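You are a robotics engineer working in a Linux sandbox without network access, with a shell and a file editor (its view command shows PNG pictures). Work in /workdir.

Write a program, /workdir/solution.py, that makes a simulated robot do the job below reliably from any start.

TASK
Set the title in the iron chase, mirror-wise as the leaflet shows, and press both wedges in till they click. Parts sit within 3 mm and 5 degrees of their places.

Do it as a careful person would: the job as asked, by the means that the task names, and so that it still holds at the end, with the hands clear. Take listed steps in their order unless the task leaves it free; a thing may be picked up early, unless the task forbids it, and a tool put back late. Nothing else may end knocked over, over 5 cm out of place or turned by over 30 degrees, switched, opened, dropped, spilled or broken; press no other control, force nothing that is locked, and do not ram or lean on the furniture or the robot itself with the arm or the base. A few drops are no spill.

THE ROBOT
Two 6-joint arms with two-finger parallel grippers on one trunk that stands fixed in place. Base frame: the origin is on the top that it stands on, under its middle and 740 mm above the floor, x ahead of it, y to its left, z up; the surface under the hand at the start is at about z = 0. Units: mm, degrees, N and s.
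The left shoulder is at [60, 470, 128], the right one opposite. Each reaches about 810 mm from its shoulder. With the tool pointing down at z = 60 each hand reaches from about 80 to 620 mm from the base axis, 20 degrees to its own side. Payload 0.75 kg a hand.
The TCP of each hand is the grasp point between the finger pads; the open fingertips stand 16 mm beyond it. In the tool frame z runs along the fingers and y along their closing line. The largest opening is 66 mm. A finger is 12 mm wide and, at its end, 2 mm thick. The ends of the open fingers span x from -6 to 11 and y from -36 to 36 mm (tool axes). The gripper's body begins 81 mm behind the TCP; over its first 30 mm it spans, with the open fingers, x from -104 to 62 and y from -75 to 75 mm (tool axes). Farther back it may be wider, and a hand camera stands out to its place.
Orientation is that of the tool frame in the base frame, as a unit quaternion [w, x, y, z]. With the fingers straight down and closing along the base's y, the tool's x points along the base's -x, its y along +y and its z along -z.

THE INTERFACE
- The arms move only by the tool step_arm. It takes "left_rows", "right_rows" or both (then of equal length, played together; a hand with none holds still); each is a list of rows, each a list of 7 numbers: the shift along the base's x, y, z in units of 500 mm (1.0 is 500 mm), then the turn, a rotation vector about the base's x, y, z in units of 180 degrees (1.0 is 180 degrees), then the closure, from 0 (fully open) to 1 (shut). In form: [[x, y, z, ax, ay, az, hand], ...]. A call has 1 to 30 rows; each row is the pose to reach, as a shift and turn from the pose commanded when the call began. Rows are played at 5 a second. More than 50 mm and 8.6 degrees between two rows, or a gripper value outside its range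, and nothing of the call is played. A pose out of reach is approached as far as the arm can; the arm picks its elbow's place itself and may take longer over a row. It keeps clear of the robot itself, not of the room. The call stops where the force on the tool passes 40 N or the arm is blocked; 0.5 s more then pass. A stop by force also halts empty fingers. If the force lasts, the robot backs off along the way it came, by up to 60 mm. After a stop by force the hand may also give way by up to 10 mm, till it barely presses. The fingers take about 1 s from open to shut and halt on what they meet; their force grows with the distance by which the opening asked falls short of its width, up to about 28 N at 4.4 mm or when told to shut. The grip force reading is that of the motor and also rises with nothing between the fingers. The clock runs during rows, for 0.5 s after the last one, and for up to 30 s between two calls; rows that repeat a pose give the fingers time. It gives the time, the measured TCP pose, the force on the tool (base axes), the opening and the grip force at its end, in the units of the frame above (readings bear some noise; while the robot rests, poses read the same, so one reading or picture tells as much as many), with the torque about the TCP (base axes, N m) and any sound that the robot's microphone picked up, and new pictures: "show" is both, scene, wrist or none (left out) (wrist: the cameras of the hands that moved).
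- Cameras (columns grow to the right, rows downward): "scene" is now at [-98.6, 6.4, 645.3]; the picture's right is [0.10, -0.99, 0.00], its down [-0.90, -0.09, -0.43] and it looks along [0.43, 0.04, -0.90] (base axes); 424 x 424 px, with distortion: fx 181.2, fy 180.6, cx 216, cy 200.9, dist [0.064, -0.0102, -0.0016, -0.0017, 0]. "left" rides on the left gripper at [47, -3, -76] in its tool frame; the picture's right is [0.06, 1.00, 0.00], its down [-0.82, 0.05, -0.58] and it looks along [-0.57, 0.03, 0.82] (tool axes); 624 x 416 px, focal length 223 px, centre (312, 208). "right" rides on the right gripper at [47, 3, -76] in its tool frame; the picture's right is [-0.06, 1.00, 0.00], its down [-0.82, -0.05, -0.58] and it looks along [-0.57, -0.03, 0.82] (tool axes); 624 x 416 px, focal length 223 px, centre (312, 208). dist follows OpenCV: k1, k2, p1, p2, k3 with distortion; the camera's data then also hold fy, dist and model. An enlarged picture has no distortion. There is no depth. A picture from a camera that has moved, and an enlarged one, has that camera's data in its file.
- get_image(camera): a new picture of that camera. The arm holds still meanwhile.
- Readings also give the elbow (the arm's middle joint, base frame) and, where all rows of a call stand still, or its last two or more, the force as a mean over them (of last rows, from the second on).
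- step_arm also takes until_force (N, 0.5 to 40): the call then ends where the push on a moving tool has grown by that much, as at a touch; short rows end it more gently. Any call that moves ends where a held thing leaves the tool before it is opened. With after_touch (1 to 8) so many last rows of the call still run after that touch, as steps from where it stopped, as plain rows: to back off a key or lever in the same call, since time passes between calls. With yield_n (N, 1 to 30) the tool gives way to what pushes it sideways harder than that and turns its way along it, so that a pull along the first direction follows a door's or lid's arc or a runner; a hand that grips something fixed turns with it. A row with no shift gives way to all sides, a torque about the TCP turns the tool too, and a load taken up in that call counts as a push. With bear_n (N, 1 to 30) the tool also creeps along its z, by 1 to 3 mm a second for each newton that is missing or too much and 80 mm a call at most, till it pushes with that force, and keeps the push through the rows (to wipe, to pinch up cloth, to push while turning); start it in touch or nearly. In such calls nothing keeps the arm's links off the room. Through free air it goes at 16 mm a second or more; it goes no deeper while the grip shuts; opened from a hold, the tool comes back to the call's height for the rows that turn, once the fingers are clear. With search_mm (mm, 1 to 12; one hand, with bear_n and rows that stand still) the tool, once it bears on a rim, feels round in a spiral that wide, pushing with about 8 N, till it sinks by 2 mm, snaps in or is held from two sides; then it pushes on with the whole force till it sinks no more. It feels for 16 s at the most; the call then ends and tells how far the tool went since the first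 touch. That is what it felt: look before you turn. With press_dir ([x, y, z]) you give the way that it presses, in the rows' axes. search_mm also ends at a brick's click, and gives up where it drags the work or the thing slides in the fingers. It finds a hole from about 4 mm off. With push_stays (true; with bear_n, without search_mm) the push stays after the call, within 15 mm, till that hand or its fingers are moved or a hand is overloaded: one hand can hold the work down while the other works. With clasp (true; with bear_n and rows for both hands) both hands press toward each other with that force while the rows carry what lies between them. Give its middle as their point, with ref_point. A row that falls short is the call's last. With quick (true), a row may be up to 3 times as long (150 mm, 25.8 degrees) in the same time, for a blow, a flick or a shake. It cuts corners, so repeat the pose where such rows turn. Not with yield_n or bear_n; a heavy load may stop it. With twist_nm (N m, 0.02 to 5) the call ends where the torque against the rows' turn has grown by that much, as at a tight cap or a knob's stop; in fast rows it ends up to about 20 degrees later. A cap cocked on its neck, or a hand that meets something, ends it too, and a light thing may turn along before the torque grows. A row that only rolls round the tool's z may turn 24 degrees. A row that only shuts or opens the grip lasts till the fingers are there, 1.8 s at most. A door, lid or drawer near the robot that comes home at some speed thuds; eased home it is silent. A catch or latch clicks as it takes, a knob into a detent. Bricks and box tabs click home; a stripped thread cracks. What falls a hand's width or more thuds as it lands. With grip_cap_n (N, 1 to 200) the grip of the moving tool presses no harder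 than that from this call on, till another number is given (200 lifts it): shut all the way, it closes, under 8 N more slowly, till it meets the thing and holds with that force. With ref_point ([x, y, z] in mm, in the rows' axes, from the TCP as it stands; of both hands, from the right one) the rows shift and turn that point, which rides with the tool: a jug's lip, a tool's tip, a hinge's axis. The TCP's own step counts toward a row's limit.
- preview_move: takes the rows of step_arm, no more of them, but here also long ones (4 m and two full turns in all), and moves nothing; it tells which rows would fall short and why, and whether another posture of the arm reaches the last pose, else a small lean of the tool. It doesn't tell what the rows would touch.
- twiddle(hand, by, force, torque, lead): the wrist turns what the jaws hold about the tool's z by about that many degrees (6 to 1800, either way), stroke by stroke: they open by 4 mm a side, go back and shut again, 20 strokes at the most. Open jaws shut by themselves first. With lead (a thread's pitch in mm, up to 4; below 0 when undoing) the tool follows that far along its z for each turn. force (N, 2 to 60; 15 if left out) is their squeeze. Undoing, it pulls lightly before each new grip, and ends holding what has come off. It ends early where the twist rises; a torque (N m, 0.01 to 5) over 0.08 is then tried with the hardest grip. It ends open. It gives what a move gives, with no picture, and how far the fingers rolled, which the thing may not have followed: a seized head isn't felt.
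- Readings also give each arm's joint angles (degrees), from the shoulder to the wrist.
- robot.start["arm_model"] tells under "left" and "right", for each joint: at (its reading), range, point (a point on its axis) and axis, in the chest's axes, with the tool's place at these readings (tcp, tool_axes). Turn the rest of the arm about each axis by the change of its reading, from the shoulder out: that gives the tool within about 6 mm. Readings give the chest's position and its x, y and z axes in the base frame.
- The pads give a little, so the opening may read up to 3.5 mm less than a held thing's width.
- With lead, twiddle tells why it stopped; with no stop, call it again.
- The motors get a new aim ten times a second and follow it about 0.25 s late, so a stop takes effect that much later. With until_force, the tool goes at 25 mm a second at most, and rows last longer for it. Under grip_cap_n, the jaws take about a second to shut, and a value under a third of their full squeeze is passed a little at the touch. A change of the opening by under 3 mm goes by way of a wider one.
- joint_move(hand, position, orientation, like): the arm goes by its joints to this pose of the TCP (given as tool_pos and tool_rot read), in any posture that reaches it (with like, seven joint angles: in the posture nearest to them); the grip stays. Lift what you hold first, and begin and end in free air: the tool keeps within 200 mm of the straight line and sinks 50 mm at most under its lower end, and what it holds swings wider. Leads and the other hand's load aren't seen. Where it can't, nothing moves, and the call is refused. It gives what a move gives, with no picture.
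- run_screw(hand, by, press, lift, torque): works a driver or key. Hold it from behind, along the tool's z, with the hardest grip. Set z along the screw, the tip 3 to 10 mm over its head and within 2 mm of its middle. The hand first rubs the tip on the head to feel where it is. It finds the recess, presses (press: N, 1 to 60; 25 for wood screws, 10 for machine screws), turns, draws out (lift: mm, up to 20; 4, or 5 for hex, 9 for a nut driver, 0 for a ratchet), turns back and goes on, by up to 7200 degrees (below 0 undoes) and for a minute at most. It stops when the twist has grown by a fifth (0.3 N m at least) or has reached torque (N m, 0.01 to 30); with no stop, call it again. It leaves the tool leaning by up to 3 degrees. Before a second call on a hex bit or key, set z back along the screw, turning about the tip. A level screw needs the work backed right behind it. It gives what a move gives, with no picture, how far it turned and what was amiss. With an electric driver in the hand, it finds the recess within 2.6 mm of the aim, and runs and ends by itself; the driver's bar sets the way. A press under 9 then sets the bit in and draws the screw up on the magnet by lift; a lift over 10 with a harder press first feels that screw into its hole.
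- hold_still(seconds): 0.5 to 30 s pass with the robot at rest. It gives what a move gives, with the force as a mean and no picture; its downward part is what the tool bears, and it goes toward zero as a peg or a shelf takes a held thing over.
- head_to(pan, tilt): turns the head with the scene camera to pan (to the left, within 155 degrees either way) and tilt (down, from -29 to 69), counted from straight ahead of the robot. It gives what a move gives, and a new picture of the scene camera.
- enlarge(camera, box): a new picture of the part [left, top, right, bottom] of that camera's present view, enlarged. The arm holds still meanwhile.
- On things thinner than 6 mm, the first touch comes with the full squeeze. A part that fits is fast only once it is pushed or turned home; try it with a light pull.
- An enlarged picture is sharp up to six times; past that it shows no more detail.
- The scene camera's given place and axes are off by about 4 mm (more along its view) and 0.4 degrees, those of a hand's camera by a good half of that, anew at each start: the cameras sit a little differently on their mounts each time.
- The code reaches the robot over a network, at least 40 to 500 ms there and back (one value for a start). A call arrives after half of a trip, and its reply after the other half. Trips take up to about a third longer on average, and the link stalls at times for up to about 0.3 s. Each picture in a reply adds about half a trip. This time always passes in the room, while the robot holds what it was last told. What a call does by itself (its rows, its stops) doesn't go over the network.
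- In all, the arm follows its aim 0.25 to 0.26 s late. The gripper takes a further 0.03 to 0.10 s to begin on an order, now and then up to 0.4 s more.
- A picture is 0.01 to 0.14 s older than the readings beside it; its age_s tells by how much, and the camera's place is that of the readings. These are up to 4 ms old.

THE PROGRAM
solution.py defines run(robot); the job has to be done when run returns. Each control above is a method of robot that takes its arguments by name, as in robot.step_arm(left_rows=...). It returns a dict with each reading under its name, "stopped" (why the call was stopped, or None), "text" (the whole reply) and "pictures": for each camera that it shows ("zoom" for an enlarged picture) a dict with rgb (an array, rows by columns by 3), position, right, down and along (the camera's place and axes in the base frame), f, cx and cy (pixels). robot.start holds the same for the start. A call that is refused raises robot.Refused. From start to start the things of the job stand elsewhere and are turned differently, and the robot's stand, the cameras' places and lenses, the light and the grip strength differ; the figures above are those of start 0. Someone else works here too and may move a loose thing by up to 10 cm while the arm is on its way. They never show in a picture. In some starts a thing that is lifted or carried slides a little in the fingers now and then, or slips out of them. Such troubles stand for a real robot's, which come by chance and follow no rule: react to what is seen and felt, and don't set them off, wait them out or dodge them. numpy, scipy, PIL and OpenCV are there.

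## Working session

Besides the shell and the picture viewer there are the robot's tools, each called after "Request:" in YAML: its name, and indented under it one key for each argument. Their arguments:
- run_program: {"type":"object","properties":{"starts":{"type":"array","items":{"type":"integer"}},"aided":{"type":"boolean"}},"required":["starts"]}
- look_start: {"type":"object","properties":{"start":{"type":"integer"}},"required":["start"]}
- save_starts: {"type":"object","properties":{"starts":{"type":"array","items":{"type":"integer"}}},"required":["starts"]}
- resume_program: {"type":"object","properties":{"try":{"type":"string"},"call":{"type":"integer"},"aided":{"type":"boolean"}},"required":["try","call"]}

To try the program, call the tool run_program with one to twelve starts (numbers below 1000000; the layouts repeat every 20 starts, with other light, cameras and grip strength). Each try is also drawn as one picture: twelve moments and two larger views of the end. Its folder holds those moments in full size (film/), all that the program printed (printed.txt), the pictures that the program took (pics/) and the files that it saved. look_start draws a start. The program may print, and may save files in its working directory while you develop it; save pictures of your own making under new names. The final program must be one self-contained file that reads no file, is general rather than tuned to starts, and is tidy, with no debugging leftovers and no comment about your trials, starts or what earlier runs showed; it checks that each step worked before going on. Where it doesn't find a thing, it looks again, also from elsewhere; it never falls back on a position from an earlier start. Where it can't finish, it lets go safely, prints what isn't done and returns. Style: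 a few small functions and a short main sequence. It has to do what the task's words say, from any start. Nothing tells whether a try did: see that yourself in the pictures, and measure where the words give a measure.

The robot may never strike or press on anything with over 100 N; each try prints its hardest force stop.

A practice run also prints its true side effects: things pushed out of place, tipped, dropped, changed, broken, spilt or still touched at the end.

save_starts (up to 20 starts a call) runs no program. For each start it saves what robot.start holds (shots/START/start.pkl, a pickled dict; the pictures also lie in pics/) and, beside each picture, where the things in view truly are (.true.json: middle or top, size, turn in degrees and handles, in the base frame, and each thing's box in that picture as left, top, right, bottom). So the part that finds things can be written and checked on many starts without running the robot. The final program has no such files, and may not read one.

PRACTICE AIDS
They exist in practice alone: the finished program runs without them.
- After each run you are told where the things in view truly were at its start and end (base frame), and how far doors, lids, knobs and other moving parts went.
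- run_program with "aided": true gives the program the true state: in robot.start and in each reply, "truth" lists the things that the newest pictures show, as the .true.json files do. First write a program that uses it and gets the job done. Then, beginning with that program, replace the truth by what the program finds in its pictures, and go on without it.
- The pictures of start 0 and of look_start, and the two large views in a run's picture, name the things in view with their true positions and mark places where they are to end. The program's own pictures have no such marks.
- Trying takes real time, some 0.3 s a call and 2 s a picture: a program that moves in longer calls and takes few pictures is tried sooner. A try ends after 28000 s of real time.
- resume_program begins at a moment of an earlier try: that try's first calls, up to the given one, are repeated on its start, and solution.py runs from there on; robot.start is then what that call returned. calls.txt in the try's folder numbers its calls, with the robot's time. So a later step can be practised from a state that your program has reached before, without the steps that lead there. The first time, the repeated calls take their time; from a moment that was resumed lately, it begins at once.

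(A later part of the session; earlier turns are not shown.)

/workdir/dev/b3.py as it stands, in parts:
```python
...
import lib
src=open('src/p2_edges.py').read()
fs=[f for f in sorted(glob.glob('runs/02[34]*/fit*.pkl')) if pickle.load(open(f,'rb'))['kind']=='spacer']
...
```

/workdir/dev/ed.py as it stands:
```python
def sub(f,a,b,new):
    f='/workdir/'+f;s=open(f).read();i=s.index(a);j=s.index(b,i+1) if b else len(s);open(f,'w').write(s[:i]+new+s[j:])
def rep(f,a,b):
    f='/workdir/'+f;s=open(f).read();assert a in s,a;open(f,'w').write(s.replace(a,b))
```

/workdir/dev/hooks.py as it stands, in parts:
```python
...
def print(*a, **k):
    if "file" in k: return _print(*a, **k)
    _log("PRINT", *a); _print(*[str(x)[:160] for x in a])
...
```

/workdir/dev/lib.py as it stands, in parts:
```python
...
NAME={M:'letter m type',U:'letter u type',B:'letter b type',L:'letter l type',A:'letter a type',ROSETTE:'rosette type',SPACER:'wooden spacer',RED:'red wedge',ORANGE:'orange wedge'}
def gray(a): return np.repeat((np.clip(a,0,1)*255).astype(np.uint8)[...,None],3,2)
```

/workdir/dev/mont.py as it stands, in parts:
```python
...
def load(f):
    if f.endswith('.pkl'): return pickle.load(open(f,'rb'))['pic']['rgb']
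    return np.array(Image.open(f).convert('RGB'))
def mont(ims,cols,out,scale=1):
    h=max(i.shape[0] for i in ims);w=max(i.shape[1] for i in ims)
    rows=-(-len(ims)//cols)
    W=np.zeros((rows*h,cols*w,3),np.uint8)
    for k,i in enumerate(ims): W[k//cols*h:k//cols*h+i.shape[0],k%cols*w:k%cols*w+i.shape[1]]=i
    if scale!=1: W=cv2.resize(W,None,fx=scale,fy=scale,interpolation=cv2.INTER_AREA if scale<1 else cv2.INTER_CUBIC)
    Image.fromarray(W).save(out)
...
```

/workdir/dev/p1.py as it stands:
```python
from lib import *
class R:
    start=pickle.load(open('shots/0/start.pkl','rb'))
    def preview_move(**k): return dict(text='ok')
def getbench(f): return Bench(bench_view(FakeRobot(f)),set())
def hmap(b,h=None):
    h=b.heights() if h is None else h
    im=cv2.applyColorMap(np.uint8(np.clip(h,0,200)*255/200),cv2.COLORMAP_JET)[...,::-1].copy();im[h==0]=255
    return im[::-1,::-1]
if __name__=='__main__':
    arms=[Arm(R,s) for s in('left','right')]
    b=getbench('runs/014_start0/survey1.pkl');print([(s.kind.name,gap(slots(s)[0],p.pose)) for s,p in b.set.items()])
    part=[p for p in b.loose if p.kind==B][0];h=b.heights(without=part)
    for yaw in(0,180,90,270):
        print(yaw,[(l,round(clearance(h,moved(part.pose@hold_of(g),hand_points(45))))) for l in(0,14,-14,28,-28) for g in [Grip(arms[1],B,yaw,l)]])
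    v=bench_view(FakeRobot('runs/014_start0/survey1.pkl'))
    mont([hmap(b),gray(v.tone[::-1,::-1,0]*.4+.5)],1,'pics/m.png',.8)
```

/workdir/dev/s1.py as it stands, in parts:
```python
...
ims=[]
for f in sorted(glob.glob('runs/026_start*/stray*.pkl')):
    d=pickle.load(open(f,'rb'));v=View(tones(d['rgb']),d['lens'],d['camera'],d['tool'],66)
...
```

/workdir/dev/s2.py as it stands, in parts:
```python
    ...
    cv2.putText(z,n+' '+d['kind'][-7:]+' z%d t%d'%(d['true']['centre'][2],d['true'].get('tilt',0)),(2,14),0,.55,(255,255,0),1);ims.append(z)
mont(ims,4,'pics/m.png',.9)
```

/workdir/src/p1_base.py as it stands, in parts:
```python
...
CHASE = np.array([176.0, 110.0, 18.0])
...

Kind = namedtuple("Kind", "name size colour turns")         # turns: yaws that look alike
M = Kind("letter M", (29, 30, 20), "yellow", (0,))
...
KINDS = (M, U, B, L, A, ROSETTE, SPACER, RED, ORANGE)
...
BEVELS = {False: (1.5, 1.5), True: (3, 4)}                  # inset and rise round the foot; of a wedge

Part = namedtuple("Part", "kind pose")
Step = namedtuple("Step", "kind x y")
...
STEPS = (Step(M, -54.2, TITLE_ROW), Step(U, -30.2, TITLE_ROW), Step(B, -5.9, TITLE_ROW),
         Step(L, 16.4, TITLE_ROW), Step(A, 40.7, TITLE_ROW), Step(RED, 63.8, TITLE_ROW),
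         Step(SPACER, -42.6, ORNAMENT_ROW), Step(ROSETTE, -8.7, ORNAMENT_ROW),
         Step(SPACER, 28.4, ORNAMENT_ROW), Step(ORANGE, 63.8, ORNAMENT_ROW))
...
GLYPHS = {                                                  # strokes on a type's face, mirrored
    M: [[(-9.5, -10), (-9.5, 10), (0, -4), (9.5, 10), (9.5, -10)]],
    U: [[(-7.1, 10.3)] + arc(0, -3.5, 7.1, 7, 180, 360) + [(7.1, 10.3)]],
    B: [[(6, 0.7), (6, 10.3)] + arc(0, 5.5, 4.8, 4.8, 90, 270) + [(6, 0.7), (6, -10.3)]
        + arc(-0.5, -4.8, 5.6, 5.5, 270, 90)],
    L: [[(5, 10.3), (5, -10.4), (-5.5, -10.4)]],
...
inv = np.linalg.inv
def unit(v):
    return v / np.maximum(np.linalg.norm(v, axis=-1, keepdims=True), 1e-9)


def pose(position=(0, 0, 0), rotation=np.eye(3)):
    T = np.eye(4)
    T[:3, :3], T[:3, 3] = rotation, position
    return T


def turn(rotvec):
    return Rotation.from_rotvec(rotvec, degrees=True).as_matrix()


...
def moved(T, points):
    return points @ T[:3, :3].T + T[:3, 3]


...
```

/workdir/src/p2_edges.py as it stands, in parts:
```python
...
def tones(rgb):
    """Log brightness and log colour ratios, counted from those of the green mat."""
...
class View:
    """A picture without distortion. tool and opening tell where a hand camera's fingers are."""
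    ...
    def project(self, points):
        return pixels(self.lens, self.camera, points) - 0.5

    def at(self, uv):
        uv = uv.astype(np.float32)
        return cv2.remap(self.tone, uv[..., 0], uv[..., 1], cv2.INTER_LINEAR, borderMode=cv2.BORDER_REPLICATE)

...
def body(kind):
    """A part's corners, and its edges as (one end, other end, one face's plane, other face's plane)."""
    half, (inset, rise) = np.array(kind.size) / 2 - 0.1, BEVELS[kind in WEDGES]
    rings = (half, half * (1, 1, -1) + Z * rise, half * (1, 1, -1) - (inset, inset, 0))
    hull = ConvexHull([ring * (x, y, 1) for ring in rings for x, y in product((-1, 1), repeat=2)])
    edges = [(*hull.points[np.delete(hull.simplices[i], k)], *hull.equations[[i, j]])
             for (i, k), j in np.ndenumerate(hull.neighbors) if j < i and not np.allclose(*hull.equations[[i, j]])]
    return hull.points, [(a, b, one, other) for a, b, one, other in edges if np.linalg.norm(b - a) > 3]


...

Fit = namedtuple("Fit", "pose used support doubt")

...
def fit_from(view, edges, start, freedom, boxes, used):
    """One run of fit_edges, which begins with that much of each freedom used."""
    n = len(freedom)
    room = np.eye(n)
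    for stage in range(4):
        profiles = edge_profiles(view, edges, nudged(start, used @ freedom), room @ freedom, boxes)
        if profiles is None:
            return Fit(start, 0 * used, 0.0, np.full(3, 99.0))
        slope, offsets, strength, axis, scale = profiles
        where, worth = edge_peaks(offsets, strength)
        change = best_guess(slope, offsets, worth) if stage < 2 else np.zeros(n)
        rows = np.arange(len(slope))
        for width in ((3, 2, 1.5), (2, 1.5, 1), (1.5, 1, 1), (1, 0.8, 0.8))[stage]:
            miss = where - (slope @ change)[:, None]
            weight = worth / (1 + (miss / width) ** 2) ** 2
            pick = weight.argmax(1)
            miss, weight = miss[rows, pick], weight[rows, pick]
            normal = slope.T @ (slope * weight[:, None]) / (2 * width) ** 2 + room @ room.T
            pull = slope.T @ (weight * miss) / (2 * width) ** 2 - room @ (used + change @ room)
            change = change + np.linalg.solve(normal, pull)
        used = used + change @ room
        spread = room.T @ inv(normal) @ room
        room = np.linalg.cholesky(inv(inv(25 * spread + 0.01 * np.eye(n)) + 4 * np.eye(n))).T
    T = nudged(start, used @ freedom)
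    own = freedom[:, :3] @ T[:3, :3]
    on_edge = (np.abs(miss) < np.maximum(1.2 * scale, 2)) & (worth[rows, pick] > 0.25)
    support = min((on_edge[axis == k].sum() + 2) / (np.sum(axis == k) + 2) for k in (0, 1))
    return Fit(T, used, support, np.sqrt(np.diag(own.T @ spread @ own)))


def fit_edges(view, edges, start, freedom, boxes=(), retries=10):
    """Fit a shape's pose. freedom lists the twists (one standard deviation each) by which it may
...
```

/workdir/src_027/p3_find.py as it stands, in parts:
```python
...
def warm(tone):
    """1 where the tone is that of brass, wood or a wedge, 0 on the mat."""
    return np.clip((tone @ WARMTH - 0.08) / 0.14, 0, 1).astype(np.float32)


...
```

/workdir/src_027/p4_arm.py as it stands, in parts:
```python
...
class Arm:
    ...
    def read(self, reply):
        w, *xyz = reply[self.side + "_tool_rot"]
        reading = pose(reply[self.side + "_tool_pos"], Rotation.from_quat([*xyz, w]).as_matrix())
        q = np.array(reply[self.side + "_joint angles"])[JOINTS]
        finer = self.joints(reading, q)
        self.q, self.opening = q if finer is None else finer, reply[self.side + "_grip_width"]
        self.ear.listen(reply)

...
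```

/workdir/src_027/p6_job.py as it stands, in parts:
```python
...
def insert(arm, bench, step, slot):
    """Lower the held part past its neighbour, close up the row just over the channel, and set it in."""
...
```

```bash
cd /workdir; python3 - <<'EOF'
exec(open('dev/ed.py').read())
sub('src/p1_base.py','Kind = namedtuple','Part = namedtuple','''Kind = namedtuple("Kind", "name size bevel colour turns")   # bevel: round its foot; turns: yaws that look alike
M = Kind("letter M", (29, 30, 20), 0.5, "yellow", (0,))
U = Kind("letter U", (25, 30, 20), 0.5, "yellow", (0,))
B = Kind("letter B", (23, 30, 20), 0.5, "yellow", (0,))
L = Kind("letter L", (21, 30, 20), 0.5, "yellow", (0,))
A = Kind("letter A", (27, 30, 20), 0.5, "yellow", (0,))
ROSETTE = Kind("rosette", (22, 22, 20), 0.5, "yellow", (0, 90, 180, 270))
SPACER = Kind("spacer", (52, 22, 20), 2, "wood", (0, 180))
RED = Kind("red wedge", (16, 30, 22), 3.3, "red", (0, 180))
ORANGE = Kind("orange wedge", (16, 22, 22), 3.3, "orange", (0, 180))
WEDGES = (RED, ORANGE)

''')
rep('src/p2_edges.py','''    half, (inset, rise) = np.array(kind.size) / 2 - 0.1, BEVELS[kind in WEDGES]
    rings = (half, half * (1, 1, -1) + Z * rise, half * (1, 1, -1) - (inset, inset, 0))
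''','''    top = np.array(kind.size) / 2 - 0.1
    rings = (top, top * (1, 1, -1) + Z * kind.bevel, top * (1, 1, -1) - (X + Y) * kind.bevel)
''')
rep('src/p2_edges.py','np.linalg.norm(b - a) > 3]','np.linalg.norm(b - a) > 4]')
rep('src/p2_edges.py','''Fit = namedtuple("Fit", "pose used support doubt")''','''Fit = namedtuple("Fit", "pose used support doubt closeness")''')
rep('src/p2_edges.py','np.full(3, 99.0))','np.full(3, 99.0), 0.0)')
rep('src/p2_edges.py','''    return Fit(T, used, support, np.sqrt(np.diag(own.T @ spread @ own)))''','''    closeness = np.mean((worth[rows, pick] / (1 + (2 * miss / scale) ** 2))[axis >= 0])
    return Fit(T, used, support, np.sqrt(np.diag(own.T @ spread @ own)), closeness)''')
rep('dev/lib.py',"def gray(a)","KINDS=(M,U,B,L,A,ROSETTE,SPACER,RED,ORANGE)\ndef gray(a)")
EOF
grep -n KINDS src/*.py; cat > dev/s3.py <<'EOF'
from lib import *
from multiprocessing import Pool
def loadstray(f):
    d=pickle.load(open(f,'rb'));d['view']=View(tones(d['rgb']),d['lens'],d['camera'],d['tool'],66);d['k_']=next(k for k in KINDS if k.name==d['kind'])
    d['boxes']=[(d['chase']@T,STEPS[i].kind.size) for i,T in d['set']]
    return d
def lying(kind,spot):
    for axis,full in ((0*X,180),(90*X,360),(90*Y,360),(180*X,180)):
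        for yaw in range(0,full,30):
            R=turn(Z*yaw)@turn(axis);yield pose((*spot[:2],np.abs(R[2])@kind.size/2),R)
def one(f):
    d=loadstray(f);v=d['view'];k=d['k_'];spot=d['at'][:3,3];t=time.process_time()
    E=partial(part_edges,k)
    fits=[fit_edges(v,E,T,np.diag([4,4,1.5,.7,.7,10]),d['boxes'],retries=0) for T in lying(k,spot)]
    best={}
    for ft in fits:
        R=ft.pose[:3,:3];c=('x','y','z')[np.abs(R[2]).argmax()];c=c if c!='z' else 'up' if R[2,2]>0 else 'dn'
        if c not in best or ft.closeness>best[c].closeness: best[c]=ft
    b=max(fits,key=lambda f:f.closeness)
    im=((d['rgb']/255.)**.7*255).astype(np.uint8);c=v.project(np.array(d['true']['centre'],float));r=110;s=1.6
    z=cv2.warpAffine(im,np.array([[s,0,r-s*c[0]],[0,s,r-s*c[1]]]),(2*r,2*r),flags=cv2.INTER_CUBIC)
    e=E(moved(inv(b.pose),v.eye));P=moved(b.pose,e[:,:3])
    for u,p in zip(v.project(P),e): cv2.circle(z,tuple(np.int32(((u-c)*s+r)*16)),12,(255,0,255) if p[2]>8 else (0,255,255),-1,cv2.LINE_AA,4)
    n=f[14:16]+':'+f[-5]
    cv2.putText(z,n+' z%d t%d'%(d['true']['centre'][2],d['true'].get('tilt',0))+' %.2f'%b.closeness,(2,14),0,.45,(255,255,0),1)
    return z,'%s %s z%d t%d '%(n,k.name[-8:],d['true']['centre'][2],d['true'].get('tilt',0))+' '.join('%s %.2f'%(c,f.closeness) for c,f in sorted(best.items(),key=lambda a:-a[1].closeness))+' cpu %.0f'%(time.process_time()-t)
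if __name__=='__main__':
    cv2.setNumThreads(1)
    fs=[f for f in sorted(glob.glob('runs/026_start*/stray*.pkl')) if pickle.load(open(f,'rb'))['true']['centre'][2]<16]
    R=Pool(2).map(one,fs)
    for r in R: print(r[1])
    mont([r[0] for r in R],8,'pics/m.png',.9)
EOF
export OMP_NUM_THREADS=1 OPENBLAS_NUM_THREADS=1; time python3 dev/s3.py
```

```text
40:2 letter L z12 t180 dn 0.89 x 0.83 up 0.78 y 0.57 cpu 5
40:3 spacer z10 t0 up 0.86 y 0.76 dn 0.75 x 0.24 cpu 10
40:4 rosette z11 t90 y 0.77 x 0.77 dn 0.63 up 0.48 cpu 5
41:2 letter L z15 t90 y 0.68 x 0.47 dn 0.44 up 0.38 cpu 6
41:3 letter B z15 t90 y 0.84 x 0.56 dn 0.46 up 0.44 cpu 5
41:4 letter A z14 t90 y 0.76 x 0.65 dn 0.55 up 0.41 cpu 6
41:5 rosette z11 t90 x 0.80 y 0.80 dn 0.60 up 0.53 cpu 5
42:0 ed wedge z15 t90 up 0.11 y 0.08 x 0.07 dn 0.05 cpu 8
42:1 letter L z12 t0 up 0.82 dn 0.79 x 0.75 y 0.62 cpu 6
42:2 spacer z11 t90 y 0.82 up 0.53 dn 0.50 x 0.41 cpu 11
42:3 letter U z13 t90 y 0.79 x 0.76 dn 0.66 up 0.59 cpu 6
42:4 rosette z11 t90 y 0.79 x 0.79 dn 0.68 up 0.65 cpu 5
42:5 ge wedge z11 t180 up 0.90 y 0.83 dn 0.77 x 0.49 cpu 7
43:2 ed wedge z8 t90 x 0.87 dn 0.55 up 0.55 y 0.44 cpu 8
43:3 letter A z14 t90 y 0.72 x 0.65 dn 0.48 up 0.46 cpu 6
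43:4 rosette z11 t90 dn 0.74 x 0.72 y 0.72 up 0.64 cpu 5
43:5 letter L z12 t180 x 0.91 dn 0.87 y 0.78 up 0.65 cpu 6
45:0 letter B z15 t90 y 0.82 up 0.46 dn 0.46 x 0.45 cpu 6
45:3 rosette z11 t90 y 0.77 x 0.77 dn 0.64 up 0.47 cpu 5
45:4 spacer z11 t90 y 0.76 up 0.57 dn 0.57 x 0.21 cpu 11
45:5 ge wedge z11 t90 y 0.92 up 0.74 dn 0.68 x 0.45 cpu 7
47:0 letter B z12 t180 dn 0.79 x 0.76 y 0.61 up 0.59 cpu 6
47:1 letter U z15 t90 y 0.78 x 0.58 dn 0.45 up 0.35 cpu 6
52:0 letter B z12 t90 x 0.77 y 0.77 dn 0.58 up 0.41 cpu 6
52:2 rosette z11 t90 x 0.78 y 0.78 dn 0.61 up 0.51 cpu 5
52:3 letter A z12 t0 up 0.89 dn 0.86 y 0.58 x 0.52 cpu 6
52:4 ed wedge z8 t90 x 0.93 dn 0.60 y 0.59 up 0.52 cpu 7
52:5 ge wedge z11 t90 y 0.87 up 0.64 dn 0.61 x 0.58 cpu 8
54:2 ge wedge z8 t90 x 0.81 up 0.73 dn 0.69 y 0.56 cpu 6
54:3 letter A z14 t90 y 0.65 x 0.65 up 0.48 dn 0.48 cpu 6
54:4 ed wedge z8 t90 x 0.91 dn 0.62 up 0.55 y 0.45 cpu 7
real	1m52.363s
user	3m24.314s
sys	0m2.489s
```

View /workdir/pics/m.png

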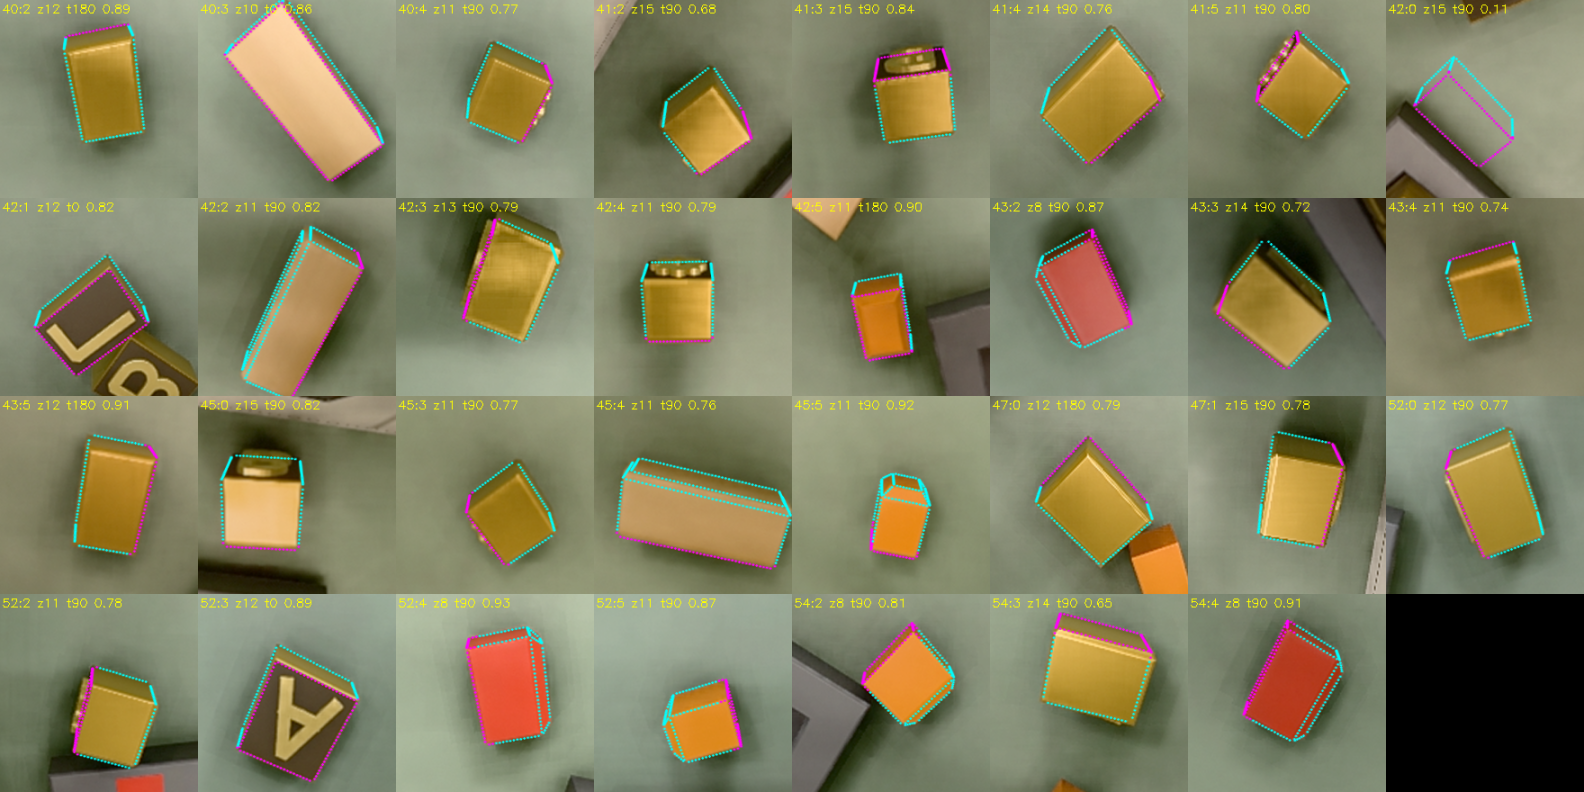

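```bash
cd /workdir; python3 - <<'EOF'
exec(open('dev/ed.py').read())
rep('src/p2_edges.py','''    closeness = np.mean((worth[rows, pick] / (1 + (2 * miss / scale) ** 2))[axis >= 0])
''','''    closeness = np.sum(worth[rows, pick] / (1 + (2 * miss / scale) ** 2) - 0.2 * (axis < 0)) / max(np.sum(axis >= 0), 1)
''')
EOF
cat > dev/s4.py <<'EOF'
from s3 import *
CW=float(os.environ.get('CW',.5))
def dark_face(view,kind,T):
    eye=moved(inv(T),view.eye);half=np.array(kind.size)/2;score=0
    grid=np.array(list(product(np.linspace(-.8,.8,9),repeat=2)))
    for k,sign in product(range(3),(-1,1)):
        facing=sign*unit(eye-sign*half*np.eye(3)[k])[k]
        if facing>0:
            tone=view.at(view.project(moved(T,np.insert(grid,k,sign,1)*half))[None])[0]
            dark=np.mean(warm(tone)*(tone[:,0]<-.3)*(tone[:,2]<.7))
            score+=min(3*facing,1)*(dark-.15 if (k,sign)==(2,1) else -dark)
    return score
def starts(kind,spot,near):
    for tip,full in ((0*X,180),(90*X,360),(90*Y,360),(180*X,180))+near*((45*X,360),(135*X,360),(45*Y,360),(135*Y,360)):
        for yaw in range(0,full,30):
            R=turn(Z*yaw)@turn(tip)
            if not tip.sum()%90: yield pose((*spot[:2],np.abs(R[2])@kind.size/2),R),[4,4,1.5,.7,.7,10]
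            if near: yield pose((*spot[:2],25),R),[4,4,4,10,10,10]
def one(f):
    d=loadstray(f);v=d['view'];k=d['k_'];spot=d['at'][:3,3];t=time.process_time()
    E=partial(part_edges,k);near=bool((np.abs(moved(inv(d['chase']),spot))<CHASE/2+12)[:2].all())
    boxes=d['boxes']+[(d['chase']@pose(Z*5),CHASE)]
    R=[]
    for T,db in starts(k,spot,near):
        ft=fit_edges(v,E,T,np.diag(db),boxes,retries=0)
        R.append((ft.closeness+(1.5*dark_face(v,k,ft.pose) if k in GLYPHS else 0)-.05*(db[3]>1),ft))
    R.sort(key=lambda r:-r[0]);b=R[0][1];best={}
    for s,ft in R: best.setdefault(int(round(np.degrees(np.arccos(ft.pose[2,2]))/15)*15),(s,ft))
    im=((d['rgb']/255.)**.7*255).astype(np.uint8);c=v.project(np.array(d['true']['centre'],float));r=110;s=1.6
    z=cv2.warpAffine(im,np.array([[s,0,r-s*c[0]],[0,s,r-s*c[1]]]),(2*r,2*r),flags=cv2.INTER_CUBIC)
    e=E(moved(inv(b.pose),v.eye));P=moved(b.pose,e[:,:3])
    for u,p in zip(v.project(P),e): cv2.circle(z,tuple(np.int32(((u-c)*s+r)*16)),12,(255,0,255) if p[2]>8 else (0,255,255),-1,cv2.LINE_AA,4)
    n=f[14:16]+':'+f[-5]
    cv2.putText(z,n+' z%d t%d'%(d['true']['centre'][2],d['true'].get('tilt',0))+' %.2f'%R[0][0],(2,14),0,.45,(255,255,0),1)
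    return z,'%s %s z%d t%d: '%(n,k.name[-8:],d['true']['centre'][2],d['true'].get('tilt',0))+' '.join('t%d z%.0f %.2f,'%(c,f.pose[2,3],s) for c,(s,f) in list(best.items())[:3])+' cpu %.0f'%(time.process_time()-t)
if __name__=='__main__':
    cv2.setNumThreads(1)
    fs=[f for f in sorted(glob.glob('runs/026_start*/stray*.pkl'))]
    R=Pool(2).map(one,fs,1)
    for r in R: print(r[1])
    mont([r[0] for r in R],8,'pics/m.png',.9)
EOF
export OMP_NUM_THREADS=1 OPENBLAS_NUM_THREADS=1; time python3 dev/s4.py
```

```text
40:0 letter A z26 t43: t60 z17 1.23, t45 z26 1.13, t90 z13 0.62, cpu 17
40:1 ed wedge z23 t91: t90 z27 0.79, t75 z28 0.70, t30 z23 0.67, cpu 20
40:2 letter L z12 t180: t90 z14 0.57, t180 z9 0.43, t0 z10 0.23, cpu 5
40:3 spacer z10 t0: t0 z11 1.18, t180 z13 1.01, t90 z10 0.90, cpu 11
40:4 rosette z11 t90: t90 z12 0.57, t180 z10 0.40, t0 z9 0.04, cpu 5
41:0 ge wedge z19 t90: t90 z25 1.22, t180 z12 1.01, t0 z25 0.94, cpu 17
41:1 spacer z39 t28: t75 z24 0.91, t0 z10 0.89, t30 z38 0.87, cpu 25
41:2 letter L z15 t90: t90 z17 0.77, t180 z11 0.39, t0 z10 0.14, cpu 5
41:3 letter B z15 t90: t90 z16 0.93, t180 z10 0.20, t0 z10 0.03, cpu 6
41:4 letter A z14 t90: t90 z17 1.01, t180 z12 0.47, t0 z10 0.30, cpu 6
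41:5 rosette z11 t90: t90 z11 0.69, t180 z9 0.43, t0 z10 0.05, cpu 5
42:0 ed wedge z15 t90: t90 z8 0.08, t0 z11 0.05, t180 z11 -0.00, cpu 9
42:1 letter L z12 t0: t0 z9 0.62, t90 z15 0.17, t180 z9 -1.19, cpu 6
42:2 spacer z11 t90: t90 z11 1.07, t0 z11 0.84, t180 z11 0.84, cpu 12
42:3 letter U z13 t90: t90 z15 0.77, t180 z10 0.60, t0 z9 0.32, cpu 7
42:4 rosette z11 t90: t90 z12 0.81, t180 z10 0.54, t0 z11 0.30, cpu 6
42:5 ge wedge z11 t180: t0 z12 1.19, t180 z12 1.08, t90 z13 0.99, cpu 8
43:0 ge wedge z29 t90: t90 z8 1.39, t0 z22 0.84, t45 z27 0.75, cpu 20
43:1 spacer z28 t0: t75 z23 1.07, t135 z28 0.98, t0 z32 0.96, cpu 33
43:2 ed wedge z8 t90: t90 z7 1.15, t0 z11 0.83, t180 z11 0.80, cpu 9
43:3 letter A z14 t90: t90 z17 0.73, t180 z12 0.28, t0 z11 0.23, cpu 6
43:4 rosette z11 t90: t180 z10 0.74, t90 z11 0.72, t0 z10 0.38, cpu 4
43:5 letter L z12 t180: t90 z15 0.78, t180 z9 0.59, t0 z10 0.17, cpu 5
45:0 letter B z15 t90: t90 z15 0.85, t180 z10 0.15, t0 z10 0.15, cpu 5
45:1 ed wedge z25 t42: t45 z28 0.88, t135 z30 0.84, t15 z30 0.79, cpu 18
45:2 letter L z22 t59: t60 z29 0.91, t90 z26 0.81, t75 z20 0.55, cpu 15
45:3 rosette z11 t90: t90 z11 0.77, t180 z10 0.45, t0 z10 0.06, cpu 5
45:4 spacer z11 t90: t180 z11 0.88, t90 z12 0.88, t0 z11 0.78, cpu 10
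45:5 ge wedge z11 t90: t90 z12 1.15, t0 z12 0.87, t180 z13 0.76, cpu 6
47:0 letter B z12 t180: t90 z16 0.71, t0 z10 0.24, t180 z10 0.23, cpu 5
47:1 letter U z15 t90: t90 z15 0.74, t180 z10 0.43, t0 z11 0.13, cpu 5
47:2 letter L z24 t91: t150 z25 0.82, t60 z24 0.77, t90 z30 0.73, cpu 14
52:0 letter B z12 t90: t90 z16 0.76, t180 z10 0.51, t0 z10 0.17, cpu 5
52:1 spacer z28 t0: t90 z11 1.29, t0 z29 1.10, t75 z29 1.05, cpu 25
52:2 rosette z11 t90: t90 z13 0.75, t180 z10 0.60, t0 z11 0.28, cpu 4
52:3 letter A z12 t0: t0 z11 0.76, t90 z15 0.21, t180 z10 -0.58, cpu 6
52:4 ed wedge z8 t90: t90 z9 1.01, t0 z11 0.60, t180 z10 0.60, cpu 7
52:5 ge wedge z11 t90: t90 z13 1.07, t0 z11 0.90, t180 z12 0.78, cpu 6
54:0 spacer z25 t40: t135 z29 1.28, t45 z27 1.13, t75 z25 0.74, cpu 27
54:2 ge wedge z8 t90: t90 z9 1.12, t0 z10 0.94, t105 z19 0.90, cpu 16
54:3 letter A z14 t90: t90 z14 1.14, t180 z10 0.44, t0 z10 0.28, cpu 4
54:4 ed wedge z8 t90: t90 z9 1.15, t0 z11 0.82, t180 z10 0.80, cpu 6
real	3m49.381s
user	7m11.473s
sys	0m9.036s
```

View /workdir/pics/m.png

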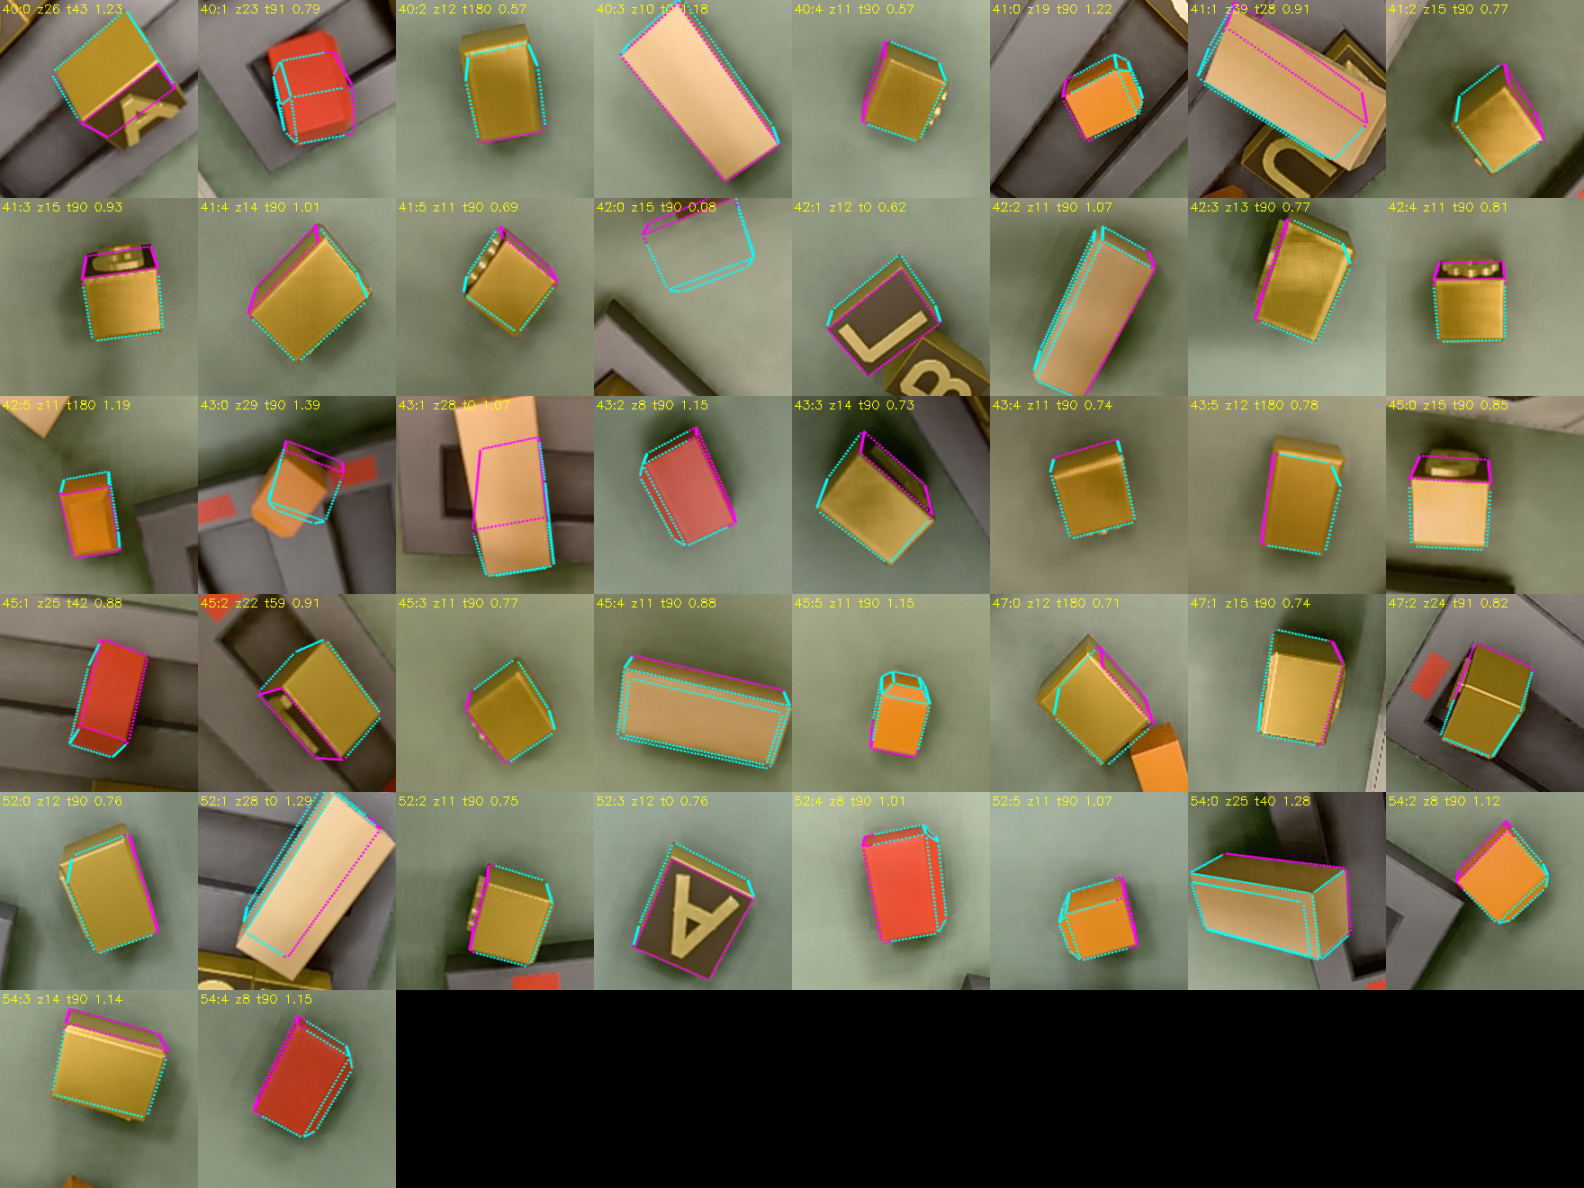

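```bash
cd /workdir; cat > dev/s5.py <<'EOF'
from s3 import *
ims=[]
for n in '41:3 42:4 45:0 43:3 40:0 45:2 41:4 54:3 40:2 43:5 47:0 47:1'.split():
    st,k=n.split(':');d=loadstray(f'runs/026_start{st}/stray{k}.pkl');v=d['view']
    c=v.project(np.array(d['true']['centre'],float));t=cv2.getRectSubPix(v.tone,(110,110),tuple(c))
    ims.append(np.vstack([cv2.getRectSubPix(d['rgb'],(110,110),tuple(c)),gray((t[...,0]+1.5)/2.2),gray(t[...,1]/.8),gray(t[...,2]/2)]))
mont(ims,12,'pics/m.png',1.15)
EOF
python3 dev/s5.py
```

```text
(no output)
```

View /workdir/pics/m.png

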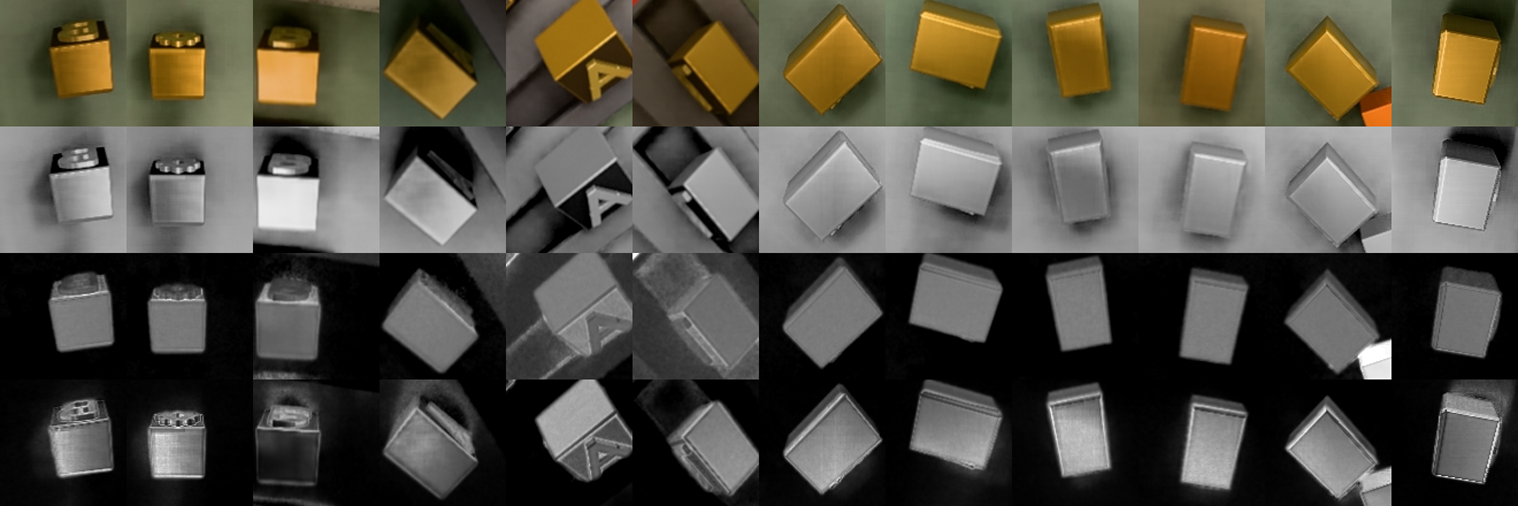

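```bash
cd /workdir; grep -v "fit " runs/026_start47/log.txt | tail -22 | sed -E 's/ +/ /g; s/trim \[[^]]*\]//' | cut -c1-190; python3 - <<'EOF'
import pickle,numpy as np
np.set_printoptions(precision=1,suppress=True)
m=pickle.load(open('/workdir/runs/026_start47/moves.pkl','rb'))
for x in m[-3:]: print(x['side'],x['q'])
s=pickle.load(open('/workdir/shots/0/start.pkl','rb'));print(s['arm_model']['left']['range'],s['arm_model']['left']['at'])
EOF
cat dev/p3.py
```

```text
 218.0 move left n 4 to [331.8 169.8 109.8] miss [-0.3 -0.4 2.3 -0.2 -0.3 -0.5]  w 55.3
 225.2 move left n 20 to [270. 440. 240.] miss [-2. 0. 3.1 0.2 -0.9 -0.1]  w 55.3
 241.4 move left n 18 to [393.2 209.9 84.5] miss [ 1.9 1.1 -4.8 0.1 0.6 0.6]  w 65.8
 248.9 move left n 9 to [318. 389. 72.5] miss [-0. 0.4 0.7 0.1 -0.4 0. ]  w 42.9
 251.9 move left n 3 to [317. 390.7 49.5] miss [-2. -0.2 -2.4 0.2 0.5 0.1]  w 42.9
 253.8 move left n 2 to [317. 390.7 27.5] miss [-0.9 0.4 -1.3 -0.1 0.4 -0.4]  w 42.9
 258.6 move left n 5 to [316.9 390.8 72.5] miss [-1. -0. 0.6 -0.2 -0.3 -0.2]  w 29.1
 258.6 PICK call 115 cpu 1.1 ('held', array([-1. , 0.2, -2.1, -0. , -0.4, -0. ]), 'err', array([-0.8, 0.6, -0.4, 0.7, 0.3, -1.6]))
 265.3 move left n 15 to [313.7 57.2 84. ] miss [-0.3 2.8 -1.2 0.3 0.3 0.1]  w 29.1
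 270.7 move left n 4 to [312. 61.5 112.4] miss [ 1.1 -2.1 -0.7 -0.1 -0. 0.2]  w 55.1
 278.5 move left n 23 to [270. 440. 240.] miss [-2.1 -0.8 3.5 0.1 -0.4 -0.1]  w 55.1
 295.1 move left n 19 to [302.5 35.8 102.5] miss [ 2.2 -0.1 -4.5 0.2 0.4 0.1]  w 65.7
 308.2 move left n 34 to [242. 276.9 72.5] miss [-0.4 -1.4 1.3 -0.2 -0.1 0. ]  w 65.7
 311.2 move left n 3 to [240.1 275.7 49.5] miss [ 1.3 2.1 -2.1 0.5 0.1 -0.3]  w 65.7
 313.0 move left n 1 to [240.1 275.7 49.5] miss [ 0.1 -0.5 1. -0.5 -0. 0.1]  w 65.7
 315.2 move left n 3 to [240.1 275.7 27.5] miss [-0.2 2.3 -2.4 0.4 0.2 0.2]  w 65.7
 317.7 move left n 1 to [240.1 275.6 27.4] miss [ 1.1 -0. 1.6 -0.4 -0.4 -0.1]  w 65.7
 322.0 move left n 5 to [240.1 275.6 72.4] miss [ 0.3 -0.2 -0.2 -0.2 -0.5 -0.1]  w 50.7
 322.0 PICK call 143 cpu 1.6 ('held', array([-1. , 0.1, 2.5, 0.1, 0.2, -0.2]), 'err', array([-0.9, 0.5, -0.5, 1.2, 0.3, -1.2]))
 331.6 move left n 25 to [168.1 129. 58.4] miss [-0.9 0.7 -2.4 0. 0.1 0.1]  w 50.7
 335.4 move left n 4 to [167.3 129.8 85.3] miss [-1.4 -1.5 2.8 -0.3 0.3 -0.3]  w 54.6
 335.4 PRINT exp 3 Trouble('no clear way for the left arm')
left [  48.3   -9.7  132.3   -1.4   56.6 -102.4]
left [ 95.1   2.2 142.8 -91.   40.9 134.4]
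left [ 95.2  -3.9 140.9 -81.9  41.3 122.5]
[[-175.0, 175.0], [-104.0, 70.0], [0.0, 0.0], [2.0, 178.0], [-175.0, 175.0], [-105.0, 126.0], [-175.0, 175.0]] [39.7, 3.61, 0.0, 88.45, 0.03, 89.11, 39.44]
"""offline plan, with travel, for every part of saved surveys"""
from p1 import *
import re
fs={}
for f in sorted(glob.glob('runs/008_*/survey.pkl')+glob.glob('runs/*/survey0.pkl')): fs[int(re.search(r'start(\d+)',f)[1])%20]=f
def _f(self,path,touching=False):
    if self.objection(path): raise Trouble('objection')
    q=self.q
    for T in path: q=self.joints(T,q)
    self.q=q;self.command=self.tool
Arm.follow=_f
for s,f in sorted(fs.items()):
    if sys.argv[1:] and str(s) not in sys.argv[1:]: continue
    R.start=pickle.load(open(f'shots/{s}/start.pkl','rb'));arms=[Arm(R,x) for x in('left','right')];b=getbench(f);o=[];t0=time.time()
    for a in arms: a.q=a.joints(park_pose(a))
    for st in STEPS:
        t=st.kind.name.split()[-1][:3]+':'
        try:
            while st not in b.set:
                part,g,sl,sp=choose(arms,b,st,Counter());a=g.arm
                t+='%s%d%s%s%s'%(a.side[0],g.yaw,'L%d'%g.lean if g.lean else '','M%d'%b.margin if b.margin<8 else '','' if sp is None else '*')
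                for x in arms:
                    if x is not a: park(x,b)
                a.opening=opening_for(g);h=hold_of(g);travel(a,b,shifted(part.pose@h,Z*HOVER));b.loose=[p for p in b.loose if p is not part]
                a.load=Part(part.kind,inv(h));a.opening=width_of(g)
                if sp is None:
                    travel(a,b,lookout(a,b,sl))
                    a.go(b.chase@sl@h);a.go(shifted(a.tool,Z*35));b.set[st]=Part(st.kind,sl)
                else: travel(a,b,shifted(sp,Z*HOVER)@h);b.loose.append(Part(st.kind,sp))
                a.load=None
        except Trouble as e:
            t+=' FAIL(%s)'%e
            for a in arms: a.q=a.joints(park_pose(a));a.load=None
        o.append(t)
    print(s,*o,'%.0fs'%(time.time()-t0),flush=True)
```

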